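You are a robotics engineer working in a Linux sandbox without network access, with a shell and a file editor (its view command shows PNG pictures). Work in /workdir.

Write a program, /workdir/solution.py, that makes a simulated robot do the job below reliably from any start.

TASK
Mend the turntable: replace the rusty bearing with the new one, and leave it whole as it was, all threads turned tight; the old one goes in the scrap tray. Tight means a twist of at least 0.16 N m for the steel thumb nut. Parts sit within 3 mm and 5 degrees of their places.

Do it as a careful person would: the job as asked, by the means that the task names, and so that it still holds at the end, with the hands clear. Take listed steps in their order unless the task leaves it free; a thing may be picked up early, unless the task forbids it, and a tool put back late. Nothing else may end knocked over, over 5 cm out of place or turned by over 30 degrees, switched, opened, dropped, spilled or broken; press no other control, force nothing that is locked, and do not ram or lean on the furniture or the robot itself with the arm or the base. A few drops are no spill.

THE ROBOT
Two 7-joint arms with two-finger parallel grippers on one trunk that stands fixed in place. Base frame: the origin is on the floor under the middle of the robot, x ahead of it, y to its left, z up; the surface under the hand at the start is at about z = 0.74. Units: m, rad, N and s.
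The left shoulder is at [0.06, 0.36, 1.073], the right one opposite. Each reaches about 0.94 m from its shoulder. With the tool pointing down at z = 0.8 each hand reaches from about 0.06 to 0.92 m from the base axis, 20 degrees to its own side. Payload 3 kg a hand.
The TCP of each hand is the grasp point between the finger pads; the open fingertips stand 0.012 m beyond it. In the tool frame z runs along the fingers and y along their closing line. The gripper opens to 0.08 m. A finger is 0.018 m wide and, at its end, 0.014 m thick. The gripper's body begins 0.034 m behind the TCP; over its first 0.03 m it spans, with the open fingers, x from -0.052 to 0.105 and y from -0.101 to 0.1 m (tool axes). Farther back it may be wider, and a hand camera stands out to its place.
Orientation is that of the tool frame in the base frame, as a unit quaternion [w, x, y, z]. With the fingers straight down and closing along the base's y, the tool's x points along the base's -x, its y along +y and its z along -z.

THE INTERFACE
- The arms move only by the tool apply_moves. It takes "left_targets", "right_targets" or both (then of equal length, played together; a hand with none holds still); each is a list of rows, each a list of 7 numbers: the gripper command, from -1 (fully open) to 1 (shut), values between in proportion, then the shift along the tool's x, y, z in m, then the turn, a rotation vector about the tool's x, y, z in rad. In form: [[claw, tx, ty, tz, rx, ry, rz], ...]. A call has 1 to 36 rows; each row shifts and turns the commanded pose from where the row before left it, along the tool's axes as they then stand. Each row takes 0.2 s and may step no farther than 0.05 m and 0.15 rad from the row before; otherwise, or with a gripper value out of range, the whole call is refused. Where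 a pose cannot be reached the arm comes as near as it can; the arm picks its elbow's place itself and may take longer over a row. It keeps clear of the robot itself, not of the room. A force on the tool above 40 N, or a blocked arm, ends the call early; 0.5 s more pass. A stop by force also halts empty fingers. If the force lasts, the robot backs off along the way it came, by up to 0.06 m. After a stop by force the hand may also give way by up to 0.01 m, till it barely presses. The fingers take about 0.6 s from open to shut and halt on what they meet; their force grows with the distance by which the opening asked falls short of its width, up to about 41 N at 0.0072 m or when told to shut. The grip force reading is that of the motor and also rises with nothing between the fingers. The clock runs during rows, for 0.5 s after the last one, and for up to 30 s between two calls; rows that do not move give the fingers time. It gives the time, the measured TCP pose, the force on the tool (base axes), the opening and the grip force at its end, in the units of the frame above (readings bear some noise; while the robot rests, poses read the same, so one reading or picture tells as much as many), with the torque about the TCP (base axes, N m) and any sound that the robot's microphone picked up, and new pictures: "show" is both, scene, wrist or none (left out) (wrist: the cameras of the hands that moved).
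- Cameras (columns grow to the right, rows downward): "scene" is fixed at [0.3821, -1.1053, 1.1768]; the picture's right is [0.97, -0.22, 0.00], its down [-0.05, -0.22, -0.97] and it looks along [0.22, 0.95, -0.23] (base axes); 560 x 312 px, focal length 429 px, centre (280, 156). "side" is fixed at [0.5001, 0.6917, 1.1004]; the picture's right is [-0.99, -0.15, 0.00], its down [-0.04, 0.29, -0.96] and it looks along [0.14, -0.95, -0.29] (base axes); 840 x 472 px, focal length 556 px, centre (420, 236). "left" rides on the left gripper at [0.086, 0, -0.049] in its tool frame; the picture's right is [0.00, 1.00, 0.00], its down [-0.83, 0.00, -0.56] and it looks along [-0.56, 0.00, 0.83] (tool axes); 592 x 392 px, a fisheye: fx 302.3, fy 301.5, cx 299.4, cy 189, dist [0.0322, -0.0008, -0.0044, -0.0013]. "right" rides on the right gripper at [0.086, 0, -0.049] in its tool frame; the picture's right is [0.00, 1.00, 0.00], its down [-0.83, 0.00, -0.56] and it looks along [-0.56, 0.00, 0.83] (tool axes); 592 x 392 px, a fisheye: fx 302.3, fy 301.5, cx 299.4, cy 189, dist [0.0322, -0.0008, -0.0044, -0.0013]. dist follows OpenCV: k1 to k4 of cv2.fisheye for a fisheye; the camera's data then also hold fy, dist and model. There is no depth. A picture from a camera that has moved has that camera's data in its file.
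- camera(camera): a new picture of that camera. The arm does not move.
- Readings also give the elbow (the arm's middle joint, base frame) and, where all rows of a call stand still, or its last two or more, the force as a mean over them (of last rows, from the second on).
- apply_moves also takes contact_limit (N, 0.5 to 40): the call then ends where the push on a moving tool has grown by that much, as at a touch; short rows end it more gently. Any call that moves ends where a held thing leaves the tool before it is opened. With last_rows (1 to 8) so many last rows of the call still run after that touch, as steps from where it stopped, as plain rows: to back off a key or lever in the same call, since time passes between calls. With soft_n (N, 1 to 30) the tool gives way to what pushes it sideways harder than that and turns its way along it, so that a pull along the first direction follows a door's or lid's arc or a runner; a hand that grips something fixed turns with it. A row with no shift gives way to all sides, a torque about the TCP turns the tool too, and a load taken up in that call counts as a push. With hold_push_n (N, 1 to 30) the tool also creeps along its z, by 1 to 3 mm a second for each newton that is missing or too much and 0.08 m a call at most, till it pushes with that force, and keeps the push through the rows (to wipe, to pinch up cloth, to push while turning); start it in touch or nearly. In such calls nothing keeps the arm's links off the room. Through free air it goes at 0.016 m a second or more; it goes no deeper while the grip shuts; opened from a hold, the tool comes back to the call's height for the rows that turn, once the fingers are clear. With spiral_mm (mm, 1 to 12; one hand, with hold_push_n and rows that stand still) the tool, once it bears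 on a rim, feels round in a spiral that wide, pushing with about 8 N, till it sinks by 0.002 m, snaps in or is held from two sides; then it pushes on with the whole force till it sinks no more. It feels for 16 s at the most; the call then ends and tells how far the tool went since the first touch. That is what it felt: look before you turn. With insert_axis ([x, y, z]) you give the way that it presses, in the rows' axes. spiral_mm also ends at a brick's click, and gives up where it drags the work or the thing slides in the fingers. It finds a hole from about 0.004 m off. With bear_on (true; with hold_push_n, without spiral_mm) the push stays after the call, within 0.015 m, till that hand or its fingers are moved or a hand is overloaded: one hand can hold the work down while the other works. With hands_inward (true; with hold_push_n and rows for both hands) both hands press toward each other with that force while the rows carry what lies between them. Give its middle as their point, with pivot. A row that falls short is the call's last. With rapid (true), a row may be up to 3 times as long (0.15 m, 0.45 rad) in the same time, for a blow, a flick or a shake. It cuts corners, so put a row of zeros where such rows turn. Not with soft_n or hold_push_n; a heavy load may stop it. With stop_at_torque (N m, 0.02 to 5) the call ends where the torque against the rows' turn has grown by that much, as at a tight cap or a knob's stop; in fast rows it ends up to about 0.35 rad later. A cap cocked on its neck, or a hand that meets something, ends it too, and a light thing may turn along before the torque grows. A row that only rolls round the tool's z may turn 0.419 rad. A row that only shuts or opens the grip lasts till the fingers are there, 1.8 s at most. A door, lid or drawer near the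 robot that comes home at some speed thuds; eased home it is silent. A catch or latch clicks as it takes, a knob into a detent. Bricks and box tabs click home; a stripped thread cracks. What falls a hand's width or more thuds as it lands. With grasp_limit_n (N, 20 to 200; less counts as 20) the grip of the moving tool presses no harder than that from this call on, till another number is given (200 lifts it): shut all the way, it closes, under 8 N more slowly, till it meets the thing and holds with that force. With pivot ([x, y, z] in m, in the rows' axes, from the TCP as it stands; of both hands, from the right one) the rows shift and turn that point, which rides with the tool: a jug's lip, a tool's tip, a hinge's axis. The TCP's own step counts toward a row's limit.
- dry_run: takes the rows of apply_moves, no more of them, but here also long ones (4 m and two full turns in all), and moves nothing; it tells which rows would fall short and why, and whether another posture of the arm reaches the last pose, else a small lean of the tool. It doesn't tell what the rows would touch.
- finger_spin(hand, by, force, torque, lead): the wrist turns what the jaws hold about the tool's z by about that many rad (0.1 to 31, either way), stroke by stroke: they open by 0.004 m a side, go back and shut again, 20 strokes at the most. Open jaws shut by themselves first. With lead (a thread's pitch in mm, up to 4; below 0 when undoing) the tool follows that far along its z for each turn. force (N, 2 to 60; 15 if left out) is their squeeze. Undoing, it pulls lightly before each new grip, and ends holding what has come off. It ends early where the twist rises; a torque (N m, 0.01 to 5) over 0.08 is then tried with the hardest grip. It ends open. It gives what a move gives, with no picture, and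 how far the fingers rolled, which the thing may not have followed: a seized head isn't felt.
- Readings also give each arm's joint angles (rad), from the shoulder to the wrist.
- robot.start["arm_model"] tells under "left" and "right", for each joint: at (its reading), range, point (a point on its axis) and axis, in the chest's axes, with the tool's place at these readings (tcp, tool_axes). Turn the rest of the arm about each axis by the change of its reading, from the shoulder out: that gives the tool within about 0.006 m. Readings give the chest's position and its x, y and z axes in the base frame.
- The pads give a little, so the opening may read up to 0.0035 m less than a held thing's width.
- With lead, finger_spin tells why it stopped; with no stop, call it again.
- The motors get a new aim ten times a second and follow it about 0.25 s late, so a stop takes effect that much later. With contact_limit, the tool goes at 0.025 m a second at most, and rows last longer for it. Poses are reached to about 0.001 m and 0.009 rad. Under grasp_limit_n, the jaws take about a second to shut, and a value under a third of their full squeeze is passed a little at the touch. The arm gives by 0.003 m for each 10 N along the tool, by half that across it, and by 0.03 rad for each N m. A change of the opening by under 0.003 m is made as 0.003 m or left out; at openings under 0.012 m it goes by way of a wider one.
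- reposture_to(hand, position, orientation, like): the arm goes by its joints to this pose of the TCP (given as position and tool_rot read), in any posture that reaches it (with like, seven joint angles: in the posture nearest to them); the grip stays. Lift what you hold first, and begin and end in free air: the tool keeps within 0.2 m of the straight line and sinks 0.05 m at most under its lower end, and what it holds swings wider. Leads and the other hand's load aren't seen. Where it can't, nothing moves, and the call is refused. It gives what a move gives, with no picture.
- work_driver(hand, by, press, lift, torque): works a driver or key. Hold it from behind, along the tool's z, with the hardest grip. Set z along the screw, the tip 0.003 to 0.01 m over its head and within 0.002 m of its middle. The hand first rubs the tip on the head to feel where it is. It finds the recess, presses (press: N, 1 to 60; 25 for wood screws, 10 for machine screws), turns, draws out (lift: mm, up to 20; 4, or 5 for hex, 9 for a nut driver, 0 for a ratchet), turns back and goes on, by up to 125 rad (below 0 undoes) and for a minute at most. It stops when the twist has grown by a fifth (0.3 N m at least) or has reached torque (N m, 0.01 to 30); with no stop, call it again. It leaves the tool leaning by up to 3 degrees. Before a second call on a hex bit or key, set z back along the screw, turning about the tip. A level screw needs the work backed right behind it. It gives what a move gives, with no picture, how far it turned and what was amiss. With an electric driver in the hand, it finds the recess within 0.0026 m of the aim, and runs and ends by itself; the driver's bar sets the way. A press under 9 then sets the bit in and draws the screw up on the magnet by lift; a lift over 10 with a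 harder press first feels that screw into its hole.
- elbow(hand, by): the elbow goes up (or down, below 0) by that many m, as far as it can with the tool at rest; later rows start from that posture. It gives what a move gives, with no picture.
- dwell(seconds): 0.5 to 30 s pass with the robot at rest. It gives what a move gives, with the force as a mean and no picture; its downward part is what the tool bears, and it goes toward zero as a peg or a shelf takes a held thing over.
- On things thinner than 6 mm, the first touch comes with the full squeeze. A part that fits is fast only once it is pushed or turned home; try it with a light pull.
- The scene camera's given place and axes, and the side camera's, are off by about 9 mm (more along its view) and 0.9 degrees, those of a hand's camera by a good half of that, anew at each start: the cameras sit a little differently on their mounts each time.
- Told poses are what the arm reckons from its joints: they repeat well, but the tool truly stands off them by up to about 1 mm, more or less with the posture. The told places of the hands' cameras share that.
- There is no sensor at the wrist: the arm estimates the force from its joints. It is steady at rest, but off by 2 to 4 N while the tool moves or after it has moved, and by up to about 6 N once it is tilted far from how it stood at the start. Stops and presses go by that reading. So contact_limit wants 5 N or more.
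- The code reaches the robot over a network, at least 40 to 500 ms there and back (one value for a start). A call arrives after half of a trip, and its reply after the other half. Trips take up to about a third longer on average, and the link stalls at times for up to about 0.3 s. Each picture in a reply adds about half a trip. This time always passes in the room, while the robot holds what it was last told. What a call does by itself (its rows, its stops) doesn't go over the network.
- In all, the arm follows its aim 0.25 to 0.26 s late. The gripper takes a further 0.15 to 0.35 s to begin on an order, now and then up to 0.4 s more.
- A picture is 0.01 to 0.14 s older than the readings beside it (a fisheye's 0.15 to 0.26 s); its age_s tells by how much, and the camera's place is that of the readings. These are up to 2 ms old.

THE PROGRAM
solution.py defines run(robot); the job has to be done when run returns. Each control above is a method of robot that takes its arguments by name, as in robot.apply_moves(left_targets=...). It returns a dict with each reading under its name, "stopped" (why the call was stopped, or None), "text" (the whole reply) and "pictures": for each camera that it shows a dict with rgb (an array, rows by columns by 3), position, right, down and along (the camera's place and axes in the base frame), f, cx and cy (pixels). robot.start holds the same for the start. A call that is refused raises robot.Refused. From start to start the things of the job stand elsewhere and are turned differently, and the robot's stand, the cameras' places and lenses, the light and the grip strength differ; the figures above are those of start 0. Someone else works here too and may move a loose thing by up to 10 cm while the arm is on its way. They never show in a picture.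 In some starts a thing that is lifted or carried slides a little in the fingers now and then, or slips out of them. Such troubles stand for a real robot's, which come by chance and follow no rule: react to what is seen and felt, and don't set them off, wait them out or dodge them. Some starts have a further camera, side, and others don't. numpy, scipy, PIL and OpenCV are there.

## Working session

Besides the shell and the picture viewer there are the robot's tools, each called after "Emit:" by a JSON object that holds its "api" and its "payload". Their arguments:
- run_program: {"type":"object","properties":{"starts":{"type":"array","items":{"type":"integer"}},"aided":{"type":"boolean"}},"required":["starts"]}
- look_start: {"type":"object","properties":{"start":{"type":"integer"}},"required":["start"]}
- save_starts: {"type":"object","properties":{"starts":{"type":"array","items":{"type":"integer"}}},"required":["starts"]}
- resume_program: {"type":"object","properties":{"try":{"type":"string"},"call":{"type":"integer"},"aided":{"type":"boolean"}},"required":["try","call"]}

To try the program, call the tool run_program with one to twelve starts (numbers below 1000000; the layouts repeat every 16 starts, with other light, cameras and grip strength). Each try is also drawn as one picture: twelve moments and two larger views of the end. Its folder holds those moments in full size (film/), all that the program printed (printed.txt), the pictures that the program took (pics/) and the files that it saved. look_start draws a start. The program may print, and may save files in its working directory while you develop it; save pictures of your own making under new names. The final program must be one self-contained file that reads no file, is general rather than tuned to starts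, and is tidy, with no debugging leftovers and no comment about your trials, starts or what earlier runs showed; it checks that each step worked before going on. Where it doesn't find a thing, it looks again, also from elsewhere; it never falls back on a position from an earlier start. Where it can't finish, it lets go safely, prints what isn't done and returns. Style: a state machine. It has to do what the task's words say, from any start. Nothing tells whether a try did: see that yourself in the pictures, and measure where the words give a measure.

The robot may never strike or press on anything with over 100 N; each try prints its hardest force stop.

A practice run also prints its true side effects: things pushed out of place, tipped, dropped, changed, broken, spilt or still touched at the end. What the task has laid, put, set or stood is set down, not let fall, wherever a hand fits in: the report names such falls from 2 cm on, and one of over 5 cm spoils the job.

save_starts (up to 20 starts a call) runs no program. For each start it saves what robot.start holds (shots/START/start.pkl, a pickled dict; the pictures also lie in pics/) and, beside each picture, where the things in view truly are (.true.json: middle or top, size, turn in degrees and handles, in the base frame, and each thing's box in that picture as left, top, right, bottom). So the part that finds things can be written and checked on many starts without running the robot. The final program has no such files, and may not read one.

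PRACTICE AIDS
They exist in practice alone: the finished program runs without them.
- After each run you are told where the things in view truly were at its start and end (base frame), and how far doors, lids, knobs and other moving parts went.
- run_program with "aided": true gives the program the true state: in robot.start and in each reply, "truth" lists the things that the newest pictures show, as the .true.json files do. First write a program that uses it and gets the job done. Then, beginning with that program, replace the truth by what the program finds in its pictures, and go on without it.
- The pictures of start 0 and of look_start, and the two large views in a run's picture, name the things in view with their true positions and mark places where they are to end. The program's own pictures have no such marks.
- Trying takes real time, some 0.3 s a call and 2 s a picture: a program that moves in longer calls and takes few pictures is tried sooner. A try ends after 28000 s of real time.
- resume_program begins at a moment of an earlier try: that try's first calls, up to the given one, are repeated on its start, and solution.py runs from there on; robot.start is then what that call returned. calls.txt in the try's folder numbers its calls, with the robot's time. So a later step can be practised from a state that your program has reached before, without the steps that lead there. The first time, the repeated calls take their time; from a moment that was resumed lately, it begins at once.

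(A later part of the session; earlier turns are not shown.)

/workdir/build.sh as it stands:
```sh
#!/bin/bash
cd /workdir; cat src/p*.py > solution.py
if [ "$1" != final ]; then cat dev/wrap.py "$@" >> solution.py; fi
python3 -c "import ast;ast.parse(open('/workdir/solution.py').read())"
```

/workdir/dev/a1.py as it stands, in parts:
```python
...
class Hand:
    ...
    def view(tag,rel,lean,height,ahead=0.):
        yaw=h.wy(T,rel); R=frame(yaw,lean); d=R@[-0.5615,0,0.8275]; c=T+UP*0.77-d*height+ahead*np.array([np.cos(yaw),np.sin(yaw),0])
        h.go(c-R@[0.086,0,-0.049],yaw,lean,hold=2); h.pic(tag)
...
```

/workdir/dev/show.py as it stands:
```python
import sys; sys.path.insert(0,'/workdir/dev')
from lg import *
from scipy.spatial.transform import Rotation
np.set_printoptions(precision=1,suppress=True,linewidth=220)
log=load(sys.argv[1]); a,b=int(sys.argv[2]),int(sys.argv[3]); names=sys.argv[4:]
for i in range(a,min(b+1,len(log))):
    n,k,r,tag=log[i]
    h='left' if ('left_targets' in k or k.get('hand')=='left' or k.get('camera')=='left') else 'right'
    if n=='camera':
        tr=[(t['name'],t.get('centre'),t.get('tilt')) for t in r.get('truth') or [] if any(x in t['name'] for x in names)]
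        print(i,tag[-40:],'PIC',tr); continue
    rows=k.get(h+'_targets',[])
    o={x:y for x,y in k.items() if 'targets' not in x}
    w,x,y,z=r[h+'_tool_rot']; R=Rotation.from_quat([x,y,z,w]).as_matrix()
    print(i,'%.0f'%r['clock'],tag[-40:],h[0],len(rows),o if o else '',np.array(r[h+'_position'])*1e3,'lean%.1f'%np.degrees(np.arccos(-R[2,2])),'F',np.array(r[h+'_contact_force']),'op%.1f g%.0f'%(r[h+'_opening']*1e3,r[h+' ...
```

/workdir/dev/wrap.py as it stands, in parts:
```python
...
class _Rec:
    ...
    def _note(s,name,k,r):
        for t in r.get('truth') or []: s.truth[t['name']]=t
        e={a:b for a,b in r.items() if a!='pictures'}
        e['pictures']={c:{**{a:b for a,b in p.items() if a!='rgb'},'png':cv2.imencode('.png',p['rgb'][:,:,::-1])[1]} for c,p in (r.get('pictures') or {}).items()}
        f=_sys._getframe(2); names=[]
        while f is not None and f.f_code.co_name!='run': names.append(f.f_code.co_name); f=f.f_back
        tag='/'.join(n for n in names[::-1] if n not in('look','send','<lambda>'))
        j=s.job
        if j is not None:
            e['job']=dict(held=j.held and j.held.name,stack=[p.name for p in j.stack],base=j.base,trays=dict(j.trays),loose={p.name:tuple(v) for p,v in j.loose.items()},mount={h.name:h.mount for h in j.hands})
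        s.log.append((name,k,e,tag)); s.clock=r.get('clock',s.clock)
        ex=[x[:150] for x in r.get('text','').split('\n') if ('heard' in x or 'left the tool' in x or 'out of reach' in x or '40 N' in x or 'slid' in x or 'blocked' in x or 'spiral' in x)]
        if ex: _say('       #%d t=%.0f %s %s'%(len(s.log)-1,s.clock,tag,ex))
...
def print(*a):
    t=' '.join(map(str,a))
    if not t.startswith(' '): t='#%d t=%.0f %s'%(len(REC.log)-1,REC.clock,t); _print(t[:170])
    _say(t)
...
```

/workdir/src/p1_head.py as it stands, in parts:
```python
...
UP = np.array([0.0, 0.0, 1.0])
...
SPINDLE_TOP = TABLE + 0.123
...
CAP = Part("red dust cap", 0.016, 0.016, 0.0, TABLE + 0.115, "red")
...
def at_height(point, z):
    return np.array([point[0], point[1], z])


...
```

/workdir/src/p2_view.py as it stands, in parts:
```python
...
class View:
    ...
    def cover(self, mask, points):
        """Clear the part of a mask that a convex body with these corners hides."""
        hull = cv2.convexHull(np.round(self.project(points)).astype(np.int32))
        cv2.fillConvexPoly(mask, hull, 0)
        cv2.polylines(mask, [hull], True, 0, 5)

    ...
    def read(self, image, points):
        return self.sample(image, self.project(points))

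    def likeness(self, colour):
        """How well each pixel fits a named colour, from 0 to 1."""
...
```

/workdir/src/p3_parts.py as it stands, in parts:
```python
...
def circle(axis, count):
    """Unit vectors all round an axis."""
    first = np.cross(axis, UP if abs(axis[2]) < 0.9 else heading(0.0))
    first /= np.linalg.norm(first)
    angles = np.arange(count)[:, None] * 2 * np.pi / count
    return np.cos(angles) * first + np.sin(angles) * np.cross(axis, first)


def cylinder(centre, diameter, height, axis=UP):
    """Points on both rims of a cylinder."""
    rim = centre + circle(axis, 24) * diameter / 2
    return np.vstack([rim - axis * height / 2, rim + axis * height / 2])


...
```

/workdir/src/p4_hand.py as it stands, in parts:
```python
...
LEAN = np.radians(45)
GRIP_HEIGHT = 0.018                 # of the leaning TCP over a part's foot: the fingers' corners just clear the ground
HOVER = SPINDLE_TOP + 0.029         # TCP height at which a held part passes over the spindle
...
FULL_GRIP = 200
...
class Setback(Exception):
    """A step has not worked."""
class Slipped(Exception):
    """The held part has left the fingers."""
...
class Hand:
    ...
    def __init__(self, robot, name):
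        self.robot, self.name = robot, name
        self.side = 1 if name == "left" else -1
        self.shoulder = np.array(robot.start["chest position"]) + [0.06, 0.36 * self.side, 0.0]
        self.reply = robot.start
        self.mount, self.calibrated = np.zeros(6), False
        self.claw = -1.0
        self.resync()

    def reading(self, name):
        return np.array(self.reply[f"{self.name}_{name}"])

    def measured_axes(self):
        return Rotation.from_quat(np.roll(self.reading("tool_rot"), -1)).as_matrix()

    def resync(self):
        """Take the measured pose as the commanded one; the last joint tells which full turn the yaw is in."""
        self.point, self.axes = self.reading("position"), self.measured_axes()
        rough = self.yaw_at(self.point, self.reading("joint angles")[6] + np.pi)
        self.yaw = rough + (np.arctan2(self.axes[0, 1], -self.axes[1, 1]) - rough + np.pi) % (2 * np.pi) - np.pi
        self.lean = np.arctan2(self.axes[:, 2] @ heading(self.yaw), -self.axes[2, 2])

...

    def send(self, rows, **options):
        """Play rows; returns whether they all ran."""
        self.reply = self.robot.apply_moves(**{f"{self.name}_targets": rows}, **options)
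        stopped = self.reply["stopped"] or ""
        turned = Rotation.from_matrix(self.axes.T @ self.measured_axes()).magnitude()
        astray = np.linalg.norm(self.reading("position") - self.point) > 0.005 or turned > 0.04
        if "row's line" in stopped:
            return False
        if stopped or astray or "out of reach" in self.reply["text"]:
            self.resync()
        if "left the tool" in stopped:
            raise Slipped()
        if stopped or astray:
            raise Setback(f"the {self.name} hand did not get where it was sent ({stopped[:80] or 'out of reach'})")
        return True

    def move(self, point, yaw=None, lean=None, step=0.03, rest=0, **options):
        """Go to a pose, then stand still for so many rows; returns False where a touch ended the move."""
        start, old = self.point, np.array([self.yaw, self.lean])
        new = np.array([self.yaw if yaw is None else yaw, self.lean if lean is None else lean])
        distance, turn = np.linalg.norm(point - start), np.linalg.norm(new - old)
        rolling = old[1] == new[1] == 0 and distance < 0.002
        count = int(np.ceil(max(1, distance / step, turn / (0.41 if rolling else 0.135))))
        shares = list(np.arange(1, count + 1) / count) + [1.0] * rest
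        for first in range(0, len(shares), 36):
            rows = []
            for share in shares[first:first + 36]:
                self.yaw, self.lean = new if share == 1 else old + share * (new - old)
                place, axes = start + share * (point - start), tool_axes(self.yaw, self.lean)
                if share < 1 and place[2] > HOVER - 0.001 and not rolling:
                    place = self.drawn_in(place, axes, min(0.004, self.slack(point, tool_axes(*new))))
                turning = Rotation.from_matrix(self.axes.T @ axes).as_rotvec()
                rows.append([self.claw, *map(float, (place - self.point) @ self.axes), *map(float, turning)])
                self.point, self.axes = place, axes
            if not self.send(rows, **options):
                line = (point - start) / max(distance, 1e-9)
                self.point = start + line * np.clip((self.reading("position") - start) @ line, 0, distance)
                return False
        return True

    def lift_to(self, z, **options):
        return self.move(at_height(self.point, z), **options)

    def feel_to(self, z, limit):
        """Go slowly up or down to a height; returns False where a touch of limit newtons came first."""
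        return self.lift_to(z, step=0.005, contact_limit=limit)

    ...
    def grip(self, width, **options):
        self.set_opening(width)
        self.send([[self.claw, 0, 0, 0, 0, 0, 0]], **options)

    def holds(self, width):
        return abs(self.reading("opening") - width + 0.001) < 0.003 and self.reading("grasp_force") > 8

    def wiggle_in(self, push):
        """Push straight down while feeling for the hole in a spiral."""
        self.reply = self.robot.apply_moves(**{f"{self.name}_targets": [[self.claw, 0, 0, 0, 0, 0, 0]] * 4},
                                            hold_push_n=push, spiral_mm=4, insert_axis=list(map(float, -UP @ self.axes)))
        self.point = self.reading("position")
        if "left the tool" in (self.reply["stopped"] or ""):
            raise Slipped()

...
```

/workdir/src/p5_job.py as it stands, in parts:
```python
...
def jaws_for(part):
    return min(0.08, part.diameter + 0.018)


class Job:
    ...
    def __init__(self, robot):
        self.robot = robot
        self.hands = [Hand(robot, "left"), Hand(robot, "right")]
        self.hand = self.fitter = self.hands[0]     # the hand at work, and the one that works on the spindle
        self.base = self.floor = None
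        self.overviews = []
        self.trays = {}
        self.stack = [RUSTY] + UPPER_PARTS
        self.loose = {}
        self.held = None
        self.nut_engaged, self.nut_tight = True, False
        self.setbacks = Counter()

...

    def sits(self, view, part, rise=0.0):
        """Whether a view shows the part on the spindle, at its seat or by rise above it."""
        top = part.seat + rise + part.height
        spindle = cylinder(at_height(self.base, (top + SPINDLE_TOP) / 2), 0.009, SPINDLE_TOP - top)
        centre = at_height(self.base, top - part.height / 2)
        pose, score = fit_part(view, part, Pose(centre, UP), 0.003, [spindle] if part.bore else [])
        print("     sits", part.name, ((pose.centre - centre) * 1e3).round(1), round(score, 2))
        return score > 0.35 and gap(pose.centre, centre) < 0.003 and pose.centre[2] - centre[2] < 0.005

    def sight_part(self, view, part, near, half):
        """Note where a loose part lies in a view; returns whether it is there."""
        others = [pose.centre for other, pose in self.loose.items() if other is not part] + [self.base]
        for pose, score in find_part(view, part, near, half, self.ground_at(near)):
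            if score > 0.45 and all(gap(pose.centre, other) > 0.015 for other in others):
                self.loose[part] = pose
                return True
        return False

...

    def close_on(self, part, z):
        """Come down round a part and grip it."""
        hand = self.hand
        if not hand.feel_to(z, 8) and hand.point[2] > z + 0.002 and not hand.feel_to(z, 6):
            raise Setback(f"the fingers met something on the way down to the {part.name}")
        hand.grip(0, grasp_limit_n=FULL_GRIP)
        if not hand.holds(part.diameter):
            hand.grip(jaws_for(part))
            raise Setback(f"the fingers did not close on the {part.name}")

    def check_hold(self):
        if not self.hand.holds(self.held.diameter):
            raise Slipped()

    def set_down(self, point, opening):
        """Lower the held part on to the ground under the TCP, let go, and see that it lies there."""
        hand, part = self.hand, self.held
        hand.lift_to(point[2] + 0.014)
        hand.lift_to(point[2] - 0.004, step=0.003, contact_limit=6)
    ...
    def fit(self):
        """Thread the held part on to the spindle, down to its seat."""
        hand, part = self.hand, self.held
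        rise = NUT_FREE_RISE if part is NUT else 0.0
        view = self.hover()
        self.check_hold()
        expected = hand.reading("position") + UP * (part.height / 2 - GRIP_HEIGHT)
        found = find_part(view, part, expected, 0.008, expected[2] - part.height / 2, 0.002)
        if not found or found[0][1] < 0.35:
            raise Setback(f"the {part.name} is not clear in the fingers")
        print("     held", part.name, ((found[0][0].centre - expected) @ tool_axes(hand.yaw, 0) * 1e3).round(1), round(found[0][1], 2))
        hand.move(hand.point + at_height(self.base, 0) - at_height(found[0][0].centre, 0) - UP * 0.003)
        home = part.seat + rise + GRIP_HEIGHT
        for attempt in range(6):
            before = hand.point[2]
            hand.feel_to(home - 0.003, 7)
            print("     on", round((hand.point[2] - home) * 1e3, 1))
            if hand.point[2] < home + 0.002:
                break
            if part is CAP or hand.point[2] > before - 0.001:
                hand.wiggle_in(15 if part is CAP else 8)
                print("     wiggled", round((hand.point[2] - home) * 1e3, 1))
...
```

View /workdir/v/a.png

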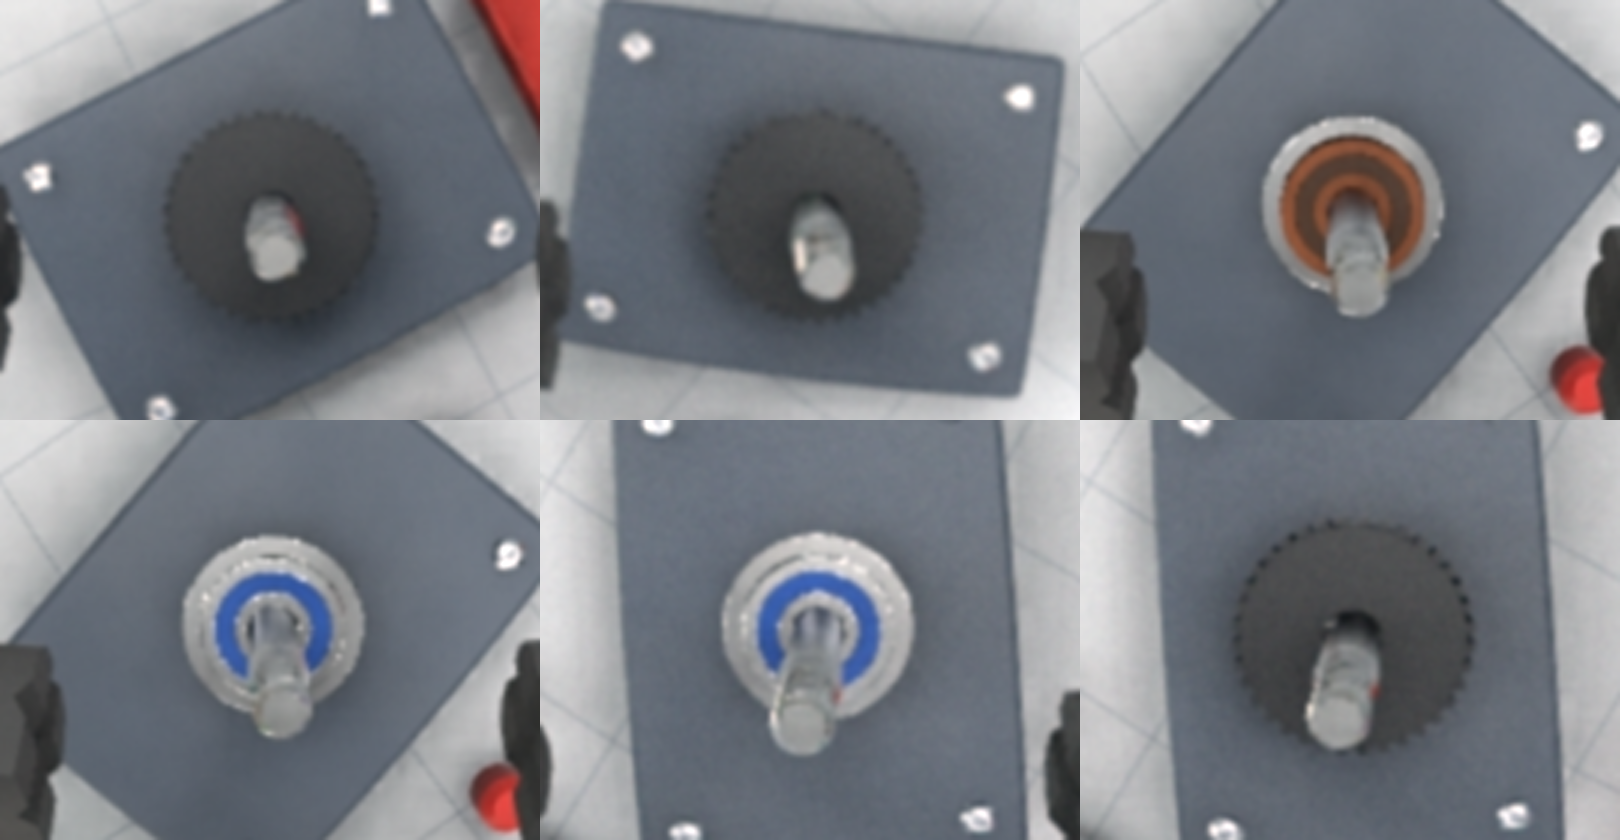

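```bash
cd /workdir; python3 dev/show.py 015_start0 36 93 nut | cut -c1-200
```

```text
36 55 unscrew/turn_nut/grip_nut_upright/move l 8  [718.1  -3.9 896.2] lean0.1 F [1.5 1.1 0.9] op42.0 g0 
37 56 unscrew/turn_nut/grip_nut_upright/move l 3  [718.1  -3.9 896.2] lean0.0 F [1.5 1.1 0.9] op42.0 g0 
38 unscrew/turn_nut/grip_nut_upright PIC [('steel thumb nut', [0.719, -0.003, 0.847], 0)]
39 59 unscrew/turn_nut/grip_nut_upright/move l 10  [718.5  -3.7 896. ] lean0.1 F [0.9 0.8 0.2] op42.0 g0 
40 unscrew/turn_nut/grip_nut_upright PIC [('steel thumb nut', [0.719, -0.003, 0.847], 0)]
41 62 unscrew/turn_nut/grip_nut_upright/move l 11  [719.   -3.3 896.3] lean0.3 F [1.1 1.  0. ] op42.0 g0 
42 64 ut/grip_nut_upright/feel_to/lift_to/move l 9 {'contact_limit': 8} [719.2  -2.7 853.1] lean0.3 F [ 0.1 -0.9  1.3] op42.0 g0 
43 65 unscrew/turn_nut/move l 1  [719.1  -2.7 853.2] lean0.3 F [ 0.  -1.   1.3] op42.0 g0 
44 67 unscrew/turn_nut/grip l 1 {'grasp_limit_n': 200} [719.7  -2.2 853.4] lean0.4 F [0.6 2.3 2.4] op27.7 g41 
45 70 unscrew/turn_nut/move l 12  [719.7  -2.2 854.8] lean0.3 F [0.4 3.6 2. ] op27.7 g41 
46 71 unscrew/turn_nut/grip l 1  [719.1  -3.3 855.1] lean0.3 F [-0.2  1.4 -0.4] op41.7 g0 
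47 74 unscrew/turn_nut/move l 12  [718.6  -2.9 854.7] lean0.1 F [-0.9 -0.6  0.3] op41.7 g0 
48 75 unscrew/turn_nut/grip l 1 {'grasp_limit_n': 25} [719.7  -2.5 854.6] lean0.2 F [0.1 1.4 0.3] op27.9 g24 
49 78 unscrew/turn_nut/move l 12  [719.6  -2.2 855.9] lean0.1 F [2.5 3.5 0.7] op27.9 g23 
50 79 unscrew/turn_nut/grip l 1  [719.6  -3.6 856. ] lean0.1 F [1.8 1.3 1.5] op41.9 g0 
51 82 unscrew/turn_nut/move l 12  [719.1  -3.1 855.8] lean0.2 F [1.8 0.2 1.1] op41.9 g0 
52 84 unscrew/turn_nut/grip l 1 {'grasp_limit_n': 25} [719.6  -2.3 856. ] lean0.3 F [1.9 3.8 1.4] op27.9 g24 
53 87 unscrew/turn_nut/move l 12  [720.1  -2.3 857.2] lean0.1 F [0.6 5.  0.1] op27.9 g24 
54 88 unscrew/turn_nut/grip l 1  [719.5  -3.4 857.3] lean0.1 F [ 0.9  1.5 -0.6] op41.9 g0 
55 91 unscrew/turn_nut/move l 12  [718.9  -3.6 857.3] lean0.1 F [1.  2.8 0.7] op41.9 g0 
56 93 unscrew/turn_nut/grip l 1 {'grasp_limit_n': 25} [719.8  -2.4 857. ] lean0.1 F [0.8 3.9 2.2] op28.0 g24 
57 96 unscrew/turn_nut/move l 12  [719.9  -2.3 858.2] lean0.1 F [ 0.4  3.  -0.1] op27.9 g24 
58 97 unscrew/turn_nut/grip l 1  [719.6  -3.2 858.2] lean0.1 F [ 1.2  2.9 -0.5] op41.9 g0 
59 100 unscrew/turn_nut/move l 12  [718.8  -3.2 858.3] lean0.2 F [ 0.4  0.2 -0.2] op41.9 g0 
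60 101 unscrew/turn_nut/grip l 1 {'grasp_limit_n': 25} [719.7  -2.3 858.3] lean0.2 F [1.4 2.3 0.3] op28.0 g24 
61 104 unscrew/turn_nut/move l 12  [719.8  -2.1 859.4] lean0.1 F [ 2.7  4.1 -1.4] op27.9 g24 
62 106 unscrew/turn_nut/grip l 1  [719.7  -3.4 859.3] lean0.1 F [ 2.1  1.6 -0.7] op41.9 g0 
63 109 unscrew/turn_nut/move l 12  [719.4  -2.1 859.3] lean0.3 F [2.5 0.  1.2] op41.9 g0 
64 110 unscrew/turn_nut/grip l 1 {'grasp_limit_n': 25} [719.5  -2.2 859.5] lean0.2 F [1.7 4.3 1.8] op28.1 g24 
65 113 unscrew/turn_nut/move l 12  [719.8  -2.4 860.6] lean0.1 F [1.4 3.7 0.9] op28.0 g24 
66 115 unscrew/turn_nut/grip l 1  [719.6  -3.3 860.7] lean0.1 F [2.1 1.2 1.3] op42.0 g0 
67 118 unscrew/turn_nut/move l 12  [719.   -3.3 860.8] lean0.3 F [0.5 0.4 1.6] op42.0 g0 
68 119 unscrew/turn_nut/grip l 1 {'grasp_limit_n': 25} [719.3  -1.9 860.4] lean0.2 F [0.9 2.3 0.5] op28.1 g24 
69 122 unscrew/turn_nut/move l 12  [720.2  -2.1 861.6] lean0.3 F [ 3.   1.1 -0.9] op28.0 g23 
70 124 unscrew/turn_nut/grip l 1  [719.1  -3.4 861.5] lean0.1 F [0.2 1.4 2.1] op42.0 g0 
71 126 unscrew/turn_nut/move l 12  [719.1  -2.9 862.3] lean0.3 F [ 1.4 -0.4  1.8] op42.0 g0 
72 128 unscrew/turn_nut/grip l 1 {'grasp_limit_n': 25} [719.3  -2.2 861.7] lean0.3 F [0.3 3.6 3.5] op28.1 g24 
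73 131 unscrew/turn_nut/move l 12  [719.9  -2.3 863.1] lean0.2 F [ 1.8  2.9 -0.2] op27.9 g23 
74 132 unscrew/turn_nut/grip l 1  [719.4  -3.4 863.3] lean0.2 F [1.8 0.1 1.4] op41.9 g0 
75 135 unscrew/turn_nut/move l 12  [719.4  -2.9 863.3] lean0.3 F [1.1 0.1 0.3] op41.9 g0 
76 136 unscrew/turn_nut/grip l 1 {'grasp_limit_n': 25} [719.7  -2.6 862.8] lean0.3 F [1.  5.1 1.1] op28.0 g24 
77 139 unscrew/turn_nut/move l 12  [719.8  -2.5 863.3] lean0.1 F [3.1 3.  0.3] op27.9 g23 
78 140 unscrew/turn_nut/grip l 1  [719.2  -3.4 863.2] lean0.1 F [0.  0.8 0.3] op41.9 g0 
79 142 unscrew/turn_nut/move l 5  [719.2  -2.1 863.1] lean0.2 F [1.5 0.  1. ] op41.9 g0 
80 143 unscrew/leave_nut/lift_to/move l 2  [718.8  -3.3 897.8] lean0.3 F [0.2 0.8 0.3] op41.9 g0 
81 144 unscrew/leave_nut/move l 4  [719.   -2.6 897.2] lean0.3 F [-0.1  1.   0.4] op41.9 g0 
82 146 take_off/hover/travel/move l 8  [718.7  -2.4 897.5] lean45.2 F [-0.9  4.4  1.5] op46.9 g0 
83 take_off/hover PIC [('steel thumb nut', [0.719, -0.003, 0.854], 0)]
84 148 take_off/move l 1  [718.9  -3.7 893.5] lean45.2 F [0.2 5.5 1.6] op46.9 g0 
85 149 take_off/close_on/feel_to/lift_to/move l 6 {'contact_limit': 8} [718.3  -3.7 867.4] lean45.2 F [-1.1  3.   1.5] op46.9 g0 
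86 151 take_off/close_on/grip l 1 {'grasp_limit_n': 200} [718.3  -3.6 867.4] lean45.2 F [-1.2  3.9  1.3] op28.1 g41 
87 153 take_off/feel_to/lift_to/move l 6 {'contact_limit': 15} [718.3  -3.3 893.5] lean45.0 F [-1.2  2.8  0. ] op28.1 g41 
88 154 park/travel/move l 5  [607.6  27.  893.6] lean44.9 F [-0.1  3.   1.6] op28.1 g41 
89 156 park/set_down/lift_to/move l 4  [608.7  26.7 773.8] lean44.9 F [-1.2  3.3  1.8] op28.1 g40 
90 158 park/set_down/lift_to/move l 7 {'contact_limit': 6} [608.6  27.  760.2] lean44.9 F [-1.4  2.9  2.5] op28.1 g42 stopped in row 7 (left hand): the force on the tool changed by as much as was aske
91 159 park/set_down/lift_to/move l 3 {'contact_limit': 6} [608.5  26.9 760.3] lean44.9 F [-1.   2.7  2.5] op28.1 g41 stopped in row 3 (left hand): the force on the tool changed by as much as was aske
92 160 park/set_down/grip l 1  [608.5  26.9 760.2] lean44.9 F [-0.7  2.7  2.3] op47.0 g0 
93 162 park/set_down/lift_to/move l 4  [607.9  26.4 807.9] lean44.9 F [0.  3.7 1.8] op47.0 g0 
```

```bash
cd /workdir; python3 - <<'E'
s=open('src/p4_hand.py').read()
old=s[s.index("    def send(self"):s.index("    def move(self")]
new='''    def send(self, rows, **options):
        """Play rows; returns whether they all ran."""
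        self.reply = self.robot.apply_moves(**{f"{self.name}_targets": rows}, **options)
        stopped = self.reply["stopped"] or ""
        if "row's line" in stopped:
            return False
        error = self.reading("position") - self.point
        turned = Rotation.from_matrix(self.axes.T @ self.measured_axes()).magnitude()
        astray = np.linalg.norm(error) > 0.008 or turned > 0.04
        if stopped or astray or "out of reach" in self.reply["text"]:
            self.resync()
        elif not options:
            self.point = self.point + 0.6 * error
        if "left the tool" in stopped:
            raise Slipped()
        if stopped or astray:
            raise Setback(f"the {self.name} hand did not get where it was sent ({stopped[:80] or 'out of reach'})")
        return True

'''
s=s.replace(old,new)
s=s.replace('''        self.point = self.reading("position")
        if "left the tool" in (self''','''        self.resync()
        if "left the tool" in (self''')
s=s.replace("GRIP_HEIGHT = 0.018 ","GRIP_HEIGHT = 0.019 ")
s=s.replace("rolling = old[1] == new[1] == 0 and distance < 0.002","rolling = old[1] == new[1] == 0 and distance < 0.003")
open('src/p4_hand.py','w').write(s)
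s=open('src/p5_job.py').read()
old=s[s.index("    def sits(self"):s.index("    def sight_part(self")]
new='''    def sits(self, view, part, rise=0.0):
        """Whether a view shows the part's face on the spindle, at its seat or by rise above it."""
        top = part.seat + rise + part.height
        visible = view.visible.copy()
        if part.bore:
            view.cover(visible, cylinder(at_height(self.base, (top + SPINDLE_TOP) / 2), 0.008, SPINDLE_TOP - top))
        face = at_height(self.base, top) + circle(UP, 48) * (part.diameter + part.bore) / 4
        share = view.read(view.likeness(part.colour) * visible, face).sum() / max(view.read(visible, face).sum(), 8)
        print("     sits", part.name, round(share, 2), round(view.read(visible, face).sum()))
        return share > 0.4

'''
s=s.replace(old,new)
old=s[s.index("    def close_on(self"):s.index("    def check_hold(self")]
new='''    def close_on(self, part, z):
        """Come down round a part and grip it; a little higher, where the fingers catch what it lies on."""
        hand, claw = self.hand, self.hand.claw
        if not hand.feel_to(z, 8) and hand.point[2] > z + 0.002:
            hand.feel_to(z, 6)
        if hand.point[2] > z + 0.003:
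            raise Setback(f"the fingers met something on the way down to the {part.name}")
        for _ in range(2):
            hand.grip(0, grasp_limit_n=FULL_GRIP)
            if hand.holds(part.diameter):
                self.grip_height = GRIP_HEIGHT + hand.reading("position")[2] - z
                return
            print("     missed", part.name, hand.reading("opening"))
            hand.grip(0.04 * (1 - claw))
            hand.lift_to(hand.point[2] + 0.0015)
        raise Setback(f"the fingers did not close on the {part.name}")

'''
s=s.replace(old,new)
s=s.replace('''        expected = hand.reading("position") + UP * (part.height / 2 - GRIP_HEIGHT)''','''        expected = hand.reading("position") + UP * (part.height / 2 - self.grip_height)''')
s=s.replace("home = part.seat + rise + GRIP_HEIGHT\n","home = part.seat + rise + self.grip_height\n")
old=s[s.index("        for attempt in range(6):"):s.index("        hand.grip(jaws_for(part))\n        self.stack.append")]
new='''        for _ in range(6):
            before = hand.reading("position")[2]
            hand.feel_to(home - 0.004, 7)
            print("     on", round((hand.reading("position")[2] - home) * 1e3, 1))
            if hand.reading("position")[2] > home + 0.002 and (part is CAP or hand.reading("position")[2] > before - 0.001):
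                hand.wiggle_in(15 if part is CAP else 8)
                print("     wiggled", round((hand.point[2] - home) * 1e3, 1))
            if hand.reading("position")[2] < home + 0.002:
                break
        else:
            raise Setback(f"the {part.name} does not go down to its seat")
'''
s=s.replace(old,new)
s=s.replace("        self.held = None\n        self.nut_engaged","        self.held, self.grip_height = None, GRIP_HEIGHT\n        self.nut_engaged")
open('src/p5_job.py','w').write(s)
s=open('dev/wrap.py').read()
s=s.replace("mount={h.name:h.mount for h in j.hands})","mount={h.name:h.mount for h in j.hands},point={h.name:h.point for h in j.hands})")
open('dev/wrap.py','w').write(s)
E
./build.sh
```

```text
(no output)
```

Emit:
{"api": "run_program", "payload": {"starts": [9,14,0,11,1,2,4,5], "aided": true}}

```text
start 9: the program ran to its end; ended at 575 s after 339 calls; force stops 0; side effects: none; picture: runs/016_start9/film.png
truly, at the start (base frame, m): turntable base middle [0.543, -0.043, 0.802], turned -90.0 degrees; new bearing middle [0.521, 0.151, 0.75], turned -103.0 degrees; black index disc middle [0.543, -0.043, 0.791], turned -90.0 degrees; brass sleeve middle [0.543, -0.043, 0.807], turned -90.0 degrees; white platter middle [0.543, -0.043, 0.822], turned -90.0 degrees; blue collar middle [0.543, -0.043, 0.833], turned -90.0 degrees; steel thumb nut middle [0.543, -0.043, 0.847], turned -90.0 degrees; red dust cap middle [0.543, -0.043, 0.863], turned -90.0 degrees; rusty bearing middle [0.543, -0.043, 0.778], turned -90.0 degrees; turn scrap top [0.532, -0.167, 0.744], turned -91.0 degrees; spares tray middle [0.521, 0.151, 0.748], turned -103.0 degrees; trophy middle [0.615, -0.34, 0.766], turned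 -90.0 degrees; medal middle [0.685, -0.34, 0.749], turned -86.0 degrees; cube care case middle [0.48, 0.35, 0.752], turned -90.0 degrees; scrap tray middle [0.532, -0.167, 0.748], turned -91.0 degrees; gift box middle [0.665, -0.45, 0.76], turned -90.0 degrees
truly, at the end (base frame, m): turntable base middle [0.543, -0.043, 0.802], turned -90.0 degrees; new bearing middle [0.544, -0.043, 0.778], turned -132.0 degrees; black index disc middle [0.544, -0.043, 0.791], turned -90.0 degrees; brass sleeve middle [0.544, -0.043, 0.807], turned -92.0 degrees; white platter middle [0.543, 0.337, 0.752], turned 37.0 degrees; blue collar middle [0.444, -0.113, 0.745], turned -61.0 degrees; steel thumb nut middle [0.452, 0.007, 0.747], turned -171.0 degrees; red dust cap middle [0.453, -0.054, 0.748], turned -85.0 degrees; rusty bearing middle [0.533, -0.164, 0.75], turned 20.0 degrees; turn scrap top [0.532, -0.167, 0.744], turned -91.0 degrees; spares tray middle [0.516, 0.128, 0.748], turned -92.0 degrees; red oil dropper middle [0.403, 0.5, 0.771], turned -90.0 degrees; cube care case middle [0.48, 0.35, 0.752], turned -90.0 degrees; yellow tension key middle [0.455, 0.5, 0.763], turned -90.0 degrees; blue dropper cap middle [0.352, 0.5, 0.751], turned -90.0 degrees; green tin lid middle [0.513, 0.5, 0.745], turned -90.0 degrees
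#256 t=442 Setback in 'fit': the turntable does not stay in view
#295 t=505 Setback in 'fit': the turntable does not stay in view
#334 t=568 Setback in 'fit': the turntable does not stay in view
#334 t=568 Not done.

start 14: the program ran to its end; ended at 699 s after 332 calls; force stops 0; side effects: none; picture: runs/016_start14/film.png
truly, at the start (base frame, m): turntable base middle [0.788, -0.017, 0.802], turned -75.0 degrees; new bearing middle [0.769, 0.139, 0.75], turned -115.0 degrees; black index disc middle [0.788, -0.017, 0.791], turned -75.0 degrees; brass sleeve middle [0.788, -0.017, 0.807], turned -75.0 degrees; white platter middle [0.788, -0.017, 0.822], turned -75.0 degrees; blue collar middle [0.788, -0.017, 0.833], turned -75.0 degrees; steel thumb nut middle [0.788, -0.017, 0.847], turned -75.0 degrees; red dust cap middle [0.788, -0.017, 0.863], turned -75.0 degrees; rusty bearing middle [0.788, -0.017, 0.778], turned -75.0 degrees; turn scrap top [0.706, -0.187, 0.744], turned -103.0 degrees; folded teal t-shirt middle [0.655, -0.415, 0.771], turned -89.0 degrees; folded teal t-shirt middle [0.665, -0.411, 0.75], turned -91.0 degrees; scrap tray middle [0.706, -0.187, 0.748], turned -103.0 degrees; trophy middle [0.815, -0.34, 0.766], turned -90.0 degrees; cube care case middle [0.68, 0.35, 0.752], turned -90.0 degrees; red oil dropper middle [0.603, 0.5, 0.771], turned -90.0 degrees
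truly, at the end (base frame, m): turntable base middle [0.788, -0.017, 0.802], turned -76.0 degrees; new bearing middle [0.789, -0.017, 0.778], turned 143.0 degrees; black index disc middle [0.789, -0.016, 0.791], turned -77.0 degrees; brass sleeve middle [0.788, -0.017, 0.807], turned -76.0 degrees; white platter middle [0.789, -0.017, 0.822], turned -76.0 degrees; blue collar middle [0.789, -0.017, 0.833], turned -76.0 degrees; steel thumb nut middle [0.788, -0.017, 0.847], turned 171.0 degrees; red dust cap middle [0.788, -0.017, 0.863], turned -76.0 degrees; rusty bearing middle [0.707, -0.188, 0.75], turned -71.0 degrees; turn scrap top [0.706, -0.187, 0.744], turned -103.0 degrees; blue dropper cap middle [0.552, 0.5, 0.751], turned -90.0 degrees; red oil dropper middle [0.603, 0.5, 0.771], turned -90.0 degrees; yellow tension key middle [0.655, 0.5, 0.763], turned -90.0 degrees; folded teal t-shirt middle [0.655, -0.415, 0.771], turned -89.0 degrees
#309 t=656 Setback in 'tighten': the right hand did not get where it was sent (out of reach)
#332 t=699 The turntable is mended.

start 0: the program ran to its end; ended at 594 s after 337 calls; force stops 0; side effects: none; picture: runs/016_start0/film.png
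truly, at the start (base frame, m): turntable base middle [0.719, -0.003, 0.802], turned -146.0 degrees; new bearing middle [0.629, 0.206, 0.75], turned -61.0 degrees; black index disc middle [0.719, -0.003, 0.791], turned -146.0 degrees; brass sleeve middle [0.719, -0.003, 0.807], turned -146.0 degrees; white platter middle [0.719, -0.003, 0.822], turned -146.0 degrees; blue collar middle [0.719, -0.003, 0.833], turned -146.0 degrees; steel thumb nut middle [0.719, -0.003, 0.847], turned -146.0 degrees; red dust cap middle [0.719, -0.003, 0.863], turned -146.0 degrees; rusty bearing middle [0.719, -0.003, 0.778], turned -146.0 degrees; turn scrap top [0.705, -0.151, 0.744], turned -73.0 degrees; folded teal t-shirt middle [0.555, -0.364, 0.771], turned -89.0 degrees; folded teal t-shirt middle [0.565, -0.36, 0.75], turned -91.0 degrees; trophy middle [0.715, -0.29, 0.766], turned -90.0 degrees; gift box middle [0.765, -0.4, 0.76], turned -90.0 degrees; medal middle [0.785, -0.29, 0.749], turned -86.0 degrees; scrap tray middle [0.705, -0.151, 0.748], turned -73.0 degrees
truly, at the end (base frame, m): turntable base middle [0.719, -0.003, 0.802], turned -147.0 degrees; new bearing middle [0.72, -0.003, 0.778], turned 161.0 degrees; black index disc middle [0.72, -0.003, 0.791], turned -144.0 degrees; brass sleeve middle [0.72, -0.003, 0.807], turned -145.0 degrees; white platter middle [0.719, -0.002, 0.822], turned -145.0 degrees; blue collar middle [0.719, -0.002, 0.833], turned -145.0 degrees; steel thumb nut middle [0.719, -0.003, 0.847], turned 110.0 degrees; red dust cap middle [0.719, -0.003, 0.864], turned -146.0 degrees; rusty bearing middle [0.705, -0.15, 0.75], turned -19.0 degrees; turn scrap top [0.706, -0.151, 0.744], turned -73.0 degrees; red oil dropper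 middle [0.503, 0.55, 0.771], turned -90.0 degrees; blue dropper cap middle [0.452, 0.55, 0.751], turned -90.0 degrees; yellow tension key middle [0.555, 0.55, 0.763], turned -90.0 degrees; folded teal t-shirt middle [0.555, -0.364, 0.771], turned -89.0 degrees; cube care case middle [0.58, 0.4, 0.752], turned -90.0 degrees; green tin lid middle [0.613, 0.55, 0.745], turned -90.0 degrees
#337 t=594 The turntable is mended.

start 11: the program ran to its end; ended at 375 s after 215 calls; force stops 0; side effects: none; picture: runs/016_start11/film.png
truly, at the start (base frame, m): turntable base middle [0.758, 0.083, 0.802], turned -59.0 degrees; new bearing middle [0.693, 0.236, 0.75], turned -68.0 degrees; black index disc middle [0.758, 0.083, 0.791], turned -59.0 degrees; brass sleeve middle [0.758, 0.083, 0.807], turned -59.0 degrees; white platter middle [0.758, 0.083, 0.822], turned -59.0 degrees; blue collar middle [0.758, 0.083, 0.833], turned -59.0 degrees; steel thumb nut middle [0.758, 0.083, 0.847], turned -59.0 degrees; red dust cap middle [0.758, 0.083, 0.863], turned -59.0 degrees; rusty bearing middle [0.758, 0.083, 0.778], turned -59.0 degrees; turn scrap top [0.686, -0.107, 0.744], turned -63.0 degrees; folded teal t-shirt middle [0.605, -0.314, 0.771], turned -89.0 degrees; folded teal t-shirt middle [0.615, -0.31, 0.75], turned -91.0 degrees; cube care case middle [0.63, 0.45, 0.752], turned -90.0 degrees; spares tray middle [0.693, 0.236, 0.748], turned -68.0 degrees; trophy middle [0.765, -0.24, 0.766], turned -90.0 degrees; scrap tray middle [0.686, -0.107, 0.748], turned -63.0 degrees
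truly, at the end (base frame, m): turntable base middle [0.758, 0.083, 0.802], turned -59.0 degrees; new bearing middle [0.758, 0.084, 0.778], turned -50.0 degrees; black index disc middle [0.858, 0.214, 0.747], turned -78.0 degrees; brass sleeve middle [0.599, 0.164, 0.749], turned -93.0 degrees; white platter middle [0.629, 0.003, 0.746], turned -70.0 degrees; blue collar middle [0.618, 0.083, 0.745], turned -48.0 degrees; steel thumb nut middle [0.647, 0.134, 0.747], turned -177.0 degrees; red dust cap middle [0.678, 0.054, 0.748], turned -64.0 degrees; rusty bearing middle [0.686, -0.107, 0.75], turned 179.0 degrees; turn scrap top [0.686, -0.107, 0.744], turned -63.0 degrees; spares tray middle [0.693, 0.236, 0.748], turned -68.0 degrees; orange cloth middle [0.861, 0.386, 0.755], its own corners [[0.829, 0.486, 0.741], [0.863, 0.412, 0.741], [0.937, 0.324, 0.741], [0.907, 0.425, 0.742]], 27% lying open; leaflet middle [1.044, 0.415, 0.873], turned -90.0 degrees; scrap tray middle [0.686, -0.107, 0.748], turned -63.0 degrees
#145 t=264 Setback in 'park': the black index disc is not where it was set down
#190 t=340 Setback in 'fetch': the black index disc is not to be seen
#195 t=349 Setback in 'fetch': the black index disc is not to be seen
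#210 t=368 Setback in 'fetch': the black index disc is not to be seen
#210 t=368 Not done.

start 1: the program ran to its end; ended at 459 s after 269 calls; force stops 0; side effects: none; picture: runs/016_start1/film.png
truly, at the start (base frame, m): turntable base middle [0.626, -0.013, 0.802], turned -114.0 degrees; new bearing middle [0.655, 0.157, 0.75], turned -112.0 degrees; black index disc middle [0.626, -0.013, 0.791], turned -114.0 degrees; brass sleeve middle [0.626, -0.013, 0.807], turned -114.0 degrees; white platter middle [0.626, -0.013, 0.822], turned -114.0 degrees; blue collar middle [0.626, -0.013, 0.833], turned -114.0 degrees; steel thumb nut middle [0.626, -0.013, 0.847], turned -114.0 degrees; red dust cap middle [0.626, -0.013, 0.863], turned -114.0 degrees; rusty bearing middle [0.626, -0.013, 0.778], turned -114.0 degrees; turn scrap top [0.676, -0.212, 0.744], turned -53.0 degrees; spares tray middle [0.655, 0.157, 0.748], turned -112.0 degrees; folded teal t-shirt middle [0.555, -0.414, 0.771], turned -89.0 degrees; cube care case middle [0.58, 0.35, 0.752], turned -90.0 degrees; folded teal t-shirt middle [0.565, -0.41, 0.75], turned -91.0 degrees; orange cloth middle [0.811, 0.286, 0.755], its own corners [[0.779, 0.386, 0.741], [0.813, 0.312, 0.741], [0.888, 0.224, 0.741], [0.857, 0.325, 0.742]], 27% lying open; scrap tray middle [0.676, -0.212, 0.748], turned -53.0 degrees
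truly, at the end (base frame, m): turntable base middle [0.626, -0.013, 0.802], turned -114.0 degrees; new bearing middle [0.627, -0.013, 0.778], turned 118.0 degrees; black index disc middle [0.627, -0.013, 0.791], turned -112.0 degrees; brass sleeve middle [0.626, -0.013, 0.807], turned -113.0 degrees; white platter middle [0.626, -0.013, 0.822], turned -113.0 degrees; blue collar middle [0.626, -0.014, 0.833], turned 154.0 degrees; steel thumb nut middle [0.517, -0.042, 0.747], turned 167.0 degrees; red dust cap middle [0.547, 0.008, 0.748], turned -107.0 degrees; rusty bearing middle [0.677, -0.21, 0.75], turned -131.0 degrees; turn scrap top [0.676, -0.212, 0.744], turned -53.0 degrees; red oil dropper middle [0.503, 0.5, 0.771], turned -90.0 degrees; blue dropper cap middle [0.452, 0.5, 0.751], turned -90.0 degrees; yellow tension key middle [0.555, 0.5, 0.763], turned -90.0 degrees; spares tray middle [0.655, 0.157, 0.748], turned -112.0 degrees; green tin lid middle [0.613, 0.5, 0.745], turned -90.0 degrees; cube care case middle [0.58, 0.35, 0.752], turned -90.0 degrees
#254 t=437 Setback in 'fetch': the steel thumb nut is not to be seen
#259 t=445 Setback in 'fetch': the steel thumb nut is not to be seen
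#264 t=453 Setback in 'fetch': the steel thumb nut is not to be seen
#264 t=453 Not done.

start 2: the program ran to its end; ended at 1020 s after 395 calls; force stops 0; side effects: none; picture: runs/016_start2/film.png
truly, at the start (base frame, m): turntable base middle [0.738, 0.047, 0.802], turned -84.0 degrees; new bearing middle [0.713, 0.243, 0.75], turned -113.0 degrees; black index disc middle [0.738, 0.047, 0.791], turned -84.0 degrees; brass sleeve middle [0.738, 0.047, 0.807], turned -84.0 degrees; white platter middle [0.738, 0.047, 0.822], turned -84.0 degrees; blue collar middle [0.738, 0.047, 0.833], turned -84.0 degrees; steel thumb nut middle [0.738, 0.047, 0.847], turned -84.0 degrees; red dust cap middle [0.738, 0.047, 0.863], turned -84.0 degrees; rusty bearing middle [0.738, 0.047, 0.778], turned -84.0 degrees; turn scrap top [0.671, -0.107, 0.744], turned -117.0 degrees; folded teal t-shirt middle [0.605, -0.314, 0.771], turned -89.0 degrees; spares tray middle [0.713, 0.243, 0.748], turned -113.0 degrees; folded teal t-shirt middle [0.615, -0.31, 0.75], turned -91.0 degrees; trophy middle [0.765, -0.24, 0.766], turned -90.0 degrees; scrap tray middle [0.671, -0.107, 0.748], turned -117.0 degrees; cube care case middle [0.63, 0.45, 0.752], turned -90.0 degrees
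truly, at the end (base frame, m): turntable base middle [0.738, 0.048, 0.802], turned -103.0 degrees; new bearing middle [0.738, 0.049, 0.778], turned -142.0 degrees; black index disc middle [0.739, 0.049, 0.791], turned -91.0 degrees; brass sleeve middle [0.739, 0.049, 0.807], turned -91.0 degrees; white platter middle [0.739, 0.048, 0.822], turned -95.0 degrees; blue collar middle [0.739, 0.048, 0.833], turned -95.0 degrees; steel thumb nut middle [0.738, 0.048, 0.847], turned 158.0 degrees; red dust cap middle [0.738, 0.048, 0.864], turned -71.0 degrees; rusty bearing middle [0.672, -0.107, 0.75], turned -111.0 degrees; turn scrap top [0.671, -0.107, 0.744], turned -117.0 degrees; blue dropper cap middle [0.502, 0.6, 0.751], turned -90.0 degrees; red oil dropper middle [0.553, 0.6, 0.771], turned -90.0 degrees; yellow tension key middle [0.605, 0.6, 0.763], turned -90.0 degrees; cube care case middle [0.63, 0.45, 0.752], turned -90.0 degrees
#317 t=781 Setback in 'tighten': the nut has not come down tight
#395 t=1020 The turntable is mended.

start 4: the program ran to its end; ended at 582 s after 323 calls; force stops 0; side effects: none; picture: runs/016_start4/film.png
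truly, at the start (base frame, m): turntable base middle [0.756, 0.064, 0.802], turned -93.0 degrees; new bearing middle [0.708, 0.249, 0.75], turned -109.0 degrees; black index disc middle [0.756, 0.064, 0.791], turned -93.0 degrees; brass sleeve middle [0.756, 0.064, 0.807], turned -93.0 degrees; white platter middle [0.756, 0.064, 0.822], turned -93.0 degrees; blue collar middle [0.756, 0.064, 0.833], turned -93.0 degrees; steel thumb nut middle [0.756, 0.064, 0.847], turned -93.0 degrees; red dust cap middle [0.756, 0.064, 0.863], turned -93.0 degrees; rusty bearing middle [0.756, 0.064, 0.778], turned -93.0 degrees; turn scrap top [0.758, -0.09, 0.744], turned -88.0 degrees; folded teal t-shirt middle [0.655, -0.314, 0.771], turned -89.0 degrees; folded teal t-shirt middle [0.665, -0.31, 0.75], turned -91.0 degrees; spares tray middle [0.708, 0.249, 0.748], turned -109.0 degrees; cube care case middle [0.68, 0.45, 0.752], turned -90.0 degrees; scrap tray middle [0.758, -0.09, 0.748], turned -88.0 degrees; trophy middle [0.815, -0.24, 0.766], turned -90.0 degrees
truly, at the end (base frame, m): turntable base middle [0.756, 0.064, 0.802], turned -93.0 degrees; new bearing middle [0.756, 0.064, 0.778], turned -108.0 degrees; black index disc middle [0.756, 0.064, 0.791], turned -93.0 degrees; brass sleeve middle [0.756, 0.064, 0.807], turned -93.0 degrees; white platter middle [0.756, 0.064, 0.822], turned -93.0 degrees; blue collar middle [0.756, 0.064, 0.833], turned -93.0 degrees; steel thumb nut middle [0.756, 0.064, 0.847], turned 153.0 degrees; red dust cap middle [0.756, 0.064, 0.864], turned -91.0 degrees; rusty bearing middle [0.759, -0.089, 0.75], turned -102.0 degrees; turn scrap top [0.758, -0.09, 0.744], turned -88.0 degrees; blue dropper cap middle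 [0.552, 0.6, 0.751], turned -90.0 degrees; red oil dropper middle [0.603, 0.6, 0.771], turned -90.0 degrees
#323 t=582 The turntable is mended.

start 5: the program ran to its end; ended at 605 s after 330 calls; force stops 0; side effects: none; picture: runs/016_start5/film.png
truly, at the start (base frame, m): turntable base middle [0.62, -0.016, 0.802], turned -46.0 degrees; new bearing middle [0.681, 0.151, 0.75], turned -110.0 degrees; black index disc middle [0.62, -0.016, 0.791], turned -46.0 degrees; brass sleeve middle [0.62, -0.016, 0.807], turned -46.0 degrees; white platter middle [0.62, -0.016, 0.822], turned -46.0 degrees; blue collar middle [0.62, -0.016, 0.833], turned -46.0 degrees; steel thumb nut middle [0.62, -0.016, 0.847], turned -46.0 degrees; red dust cap middle [0.62, -0.016, 0.863], turned -46.0 degrees; rusty bearing middle [0.62, -0.016, 0.778], turned -46.0 degrees; turn scrap top [0.658, -0.178, 0.744], turned -75.0 degrees; folded teal t-shirt middle [0.505, -0.415, 0.771], turned -89.0 degrees; trophy middle [0.665, -0.34, 0.766], turned -90.0 degrees; folded teal t-shirt middle [0.515, -0.411, 0.75], turned -91.0 degrees; spares tray middle [0.681, 0.151, 0.748], turned -110.0 degrees; medal middle [0.735, -0.34, 0.749], turned -86.0 degrees; orange cloth middle [0.761, 0.286, 0.755], its own corners [[0.729, 0.386, 0.741], [0.763, 0.311, 0.741], [0.838, 0.224, 0.741], [0.808, 0.324, 0.742]], 27% lying open
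truly, at the end (base frame, m): turntable base middle [0.62, -0.016, 0.802], turned -46.0 degrees; new bearing middle [0.62, -0.016, 0.778], turned -146.0 degrees; black index disc middle [0.62, -0.015, 0.791], turned -45.0 degrees; brass sleeve middle [0.62, -0.016, 0.807], turned -48.0 degrees; white platter middle [0.62, -0.015, 0.822], turned -46.0 degrees; blue collar middle [0.62, -0.015, 0.833], turned -46.0 degrees; steel thumb nut middle [0.62, -0.016, 0.847], turned -154.0 degrees; red dust cap middle [0.62, -0.016, 0.864], turned -45.0 degrees; rusty bearing middle [0.657, -0.176, 0.75], turned 74.0 degrees; turn scrap top [0.658, -0.178, 0.744], turned -75.0 degrees; red oil dropper middle [0.453, 0.5, 0.771], turned -90.0 degrees; blue dropper cap middle [0.402, 0.5, 0.751], turned -90.0 degrees; yellow tension key middle [0.505, 0.5, 0.763], turned -90.0 degrees; folded teal t-shirt middle [0.505, -0.415, 0.771], turned -89.0 degrees; folded teal t-shirt middle [0.515, -0.411, 0.75], turned -91.0 degrees; green tin lid middle [0.563, 0.5, 0.745], turned -90.0 degrees
#330 t=605 The turntable is mended.
```

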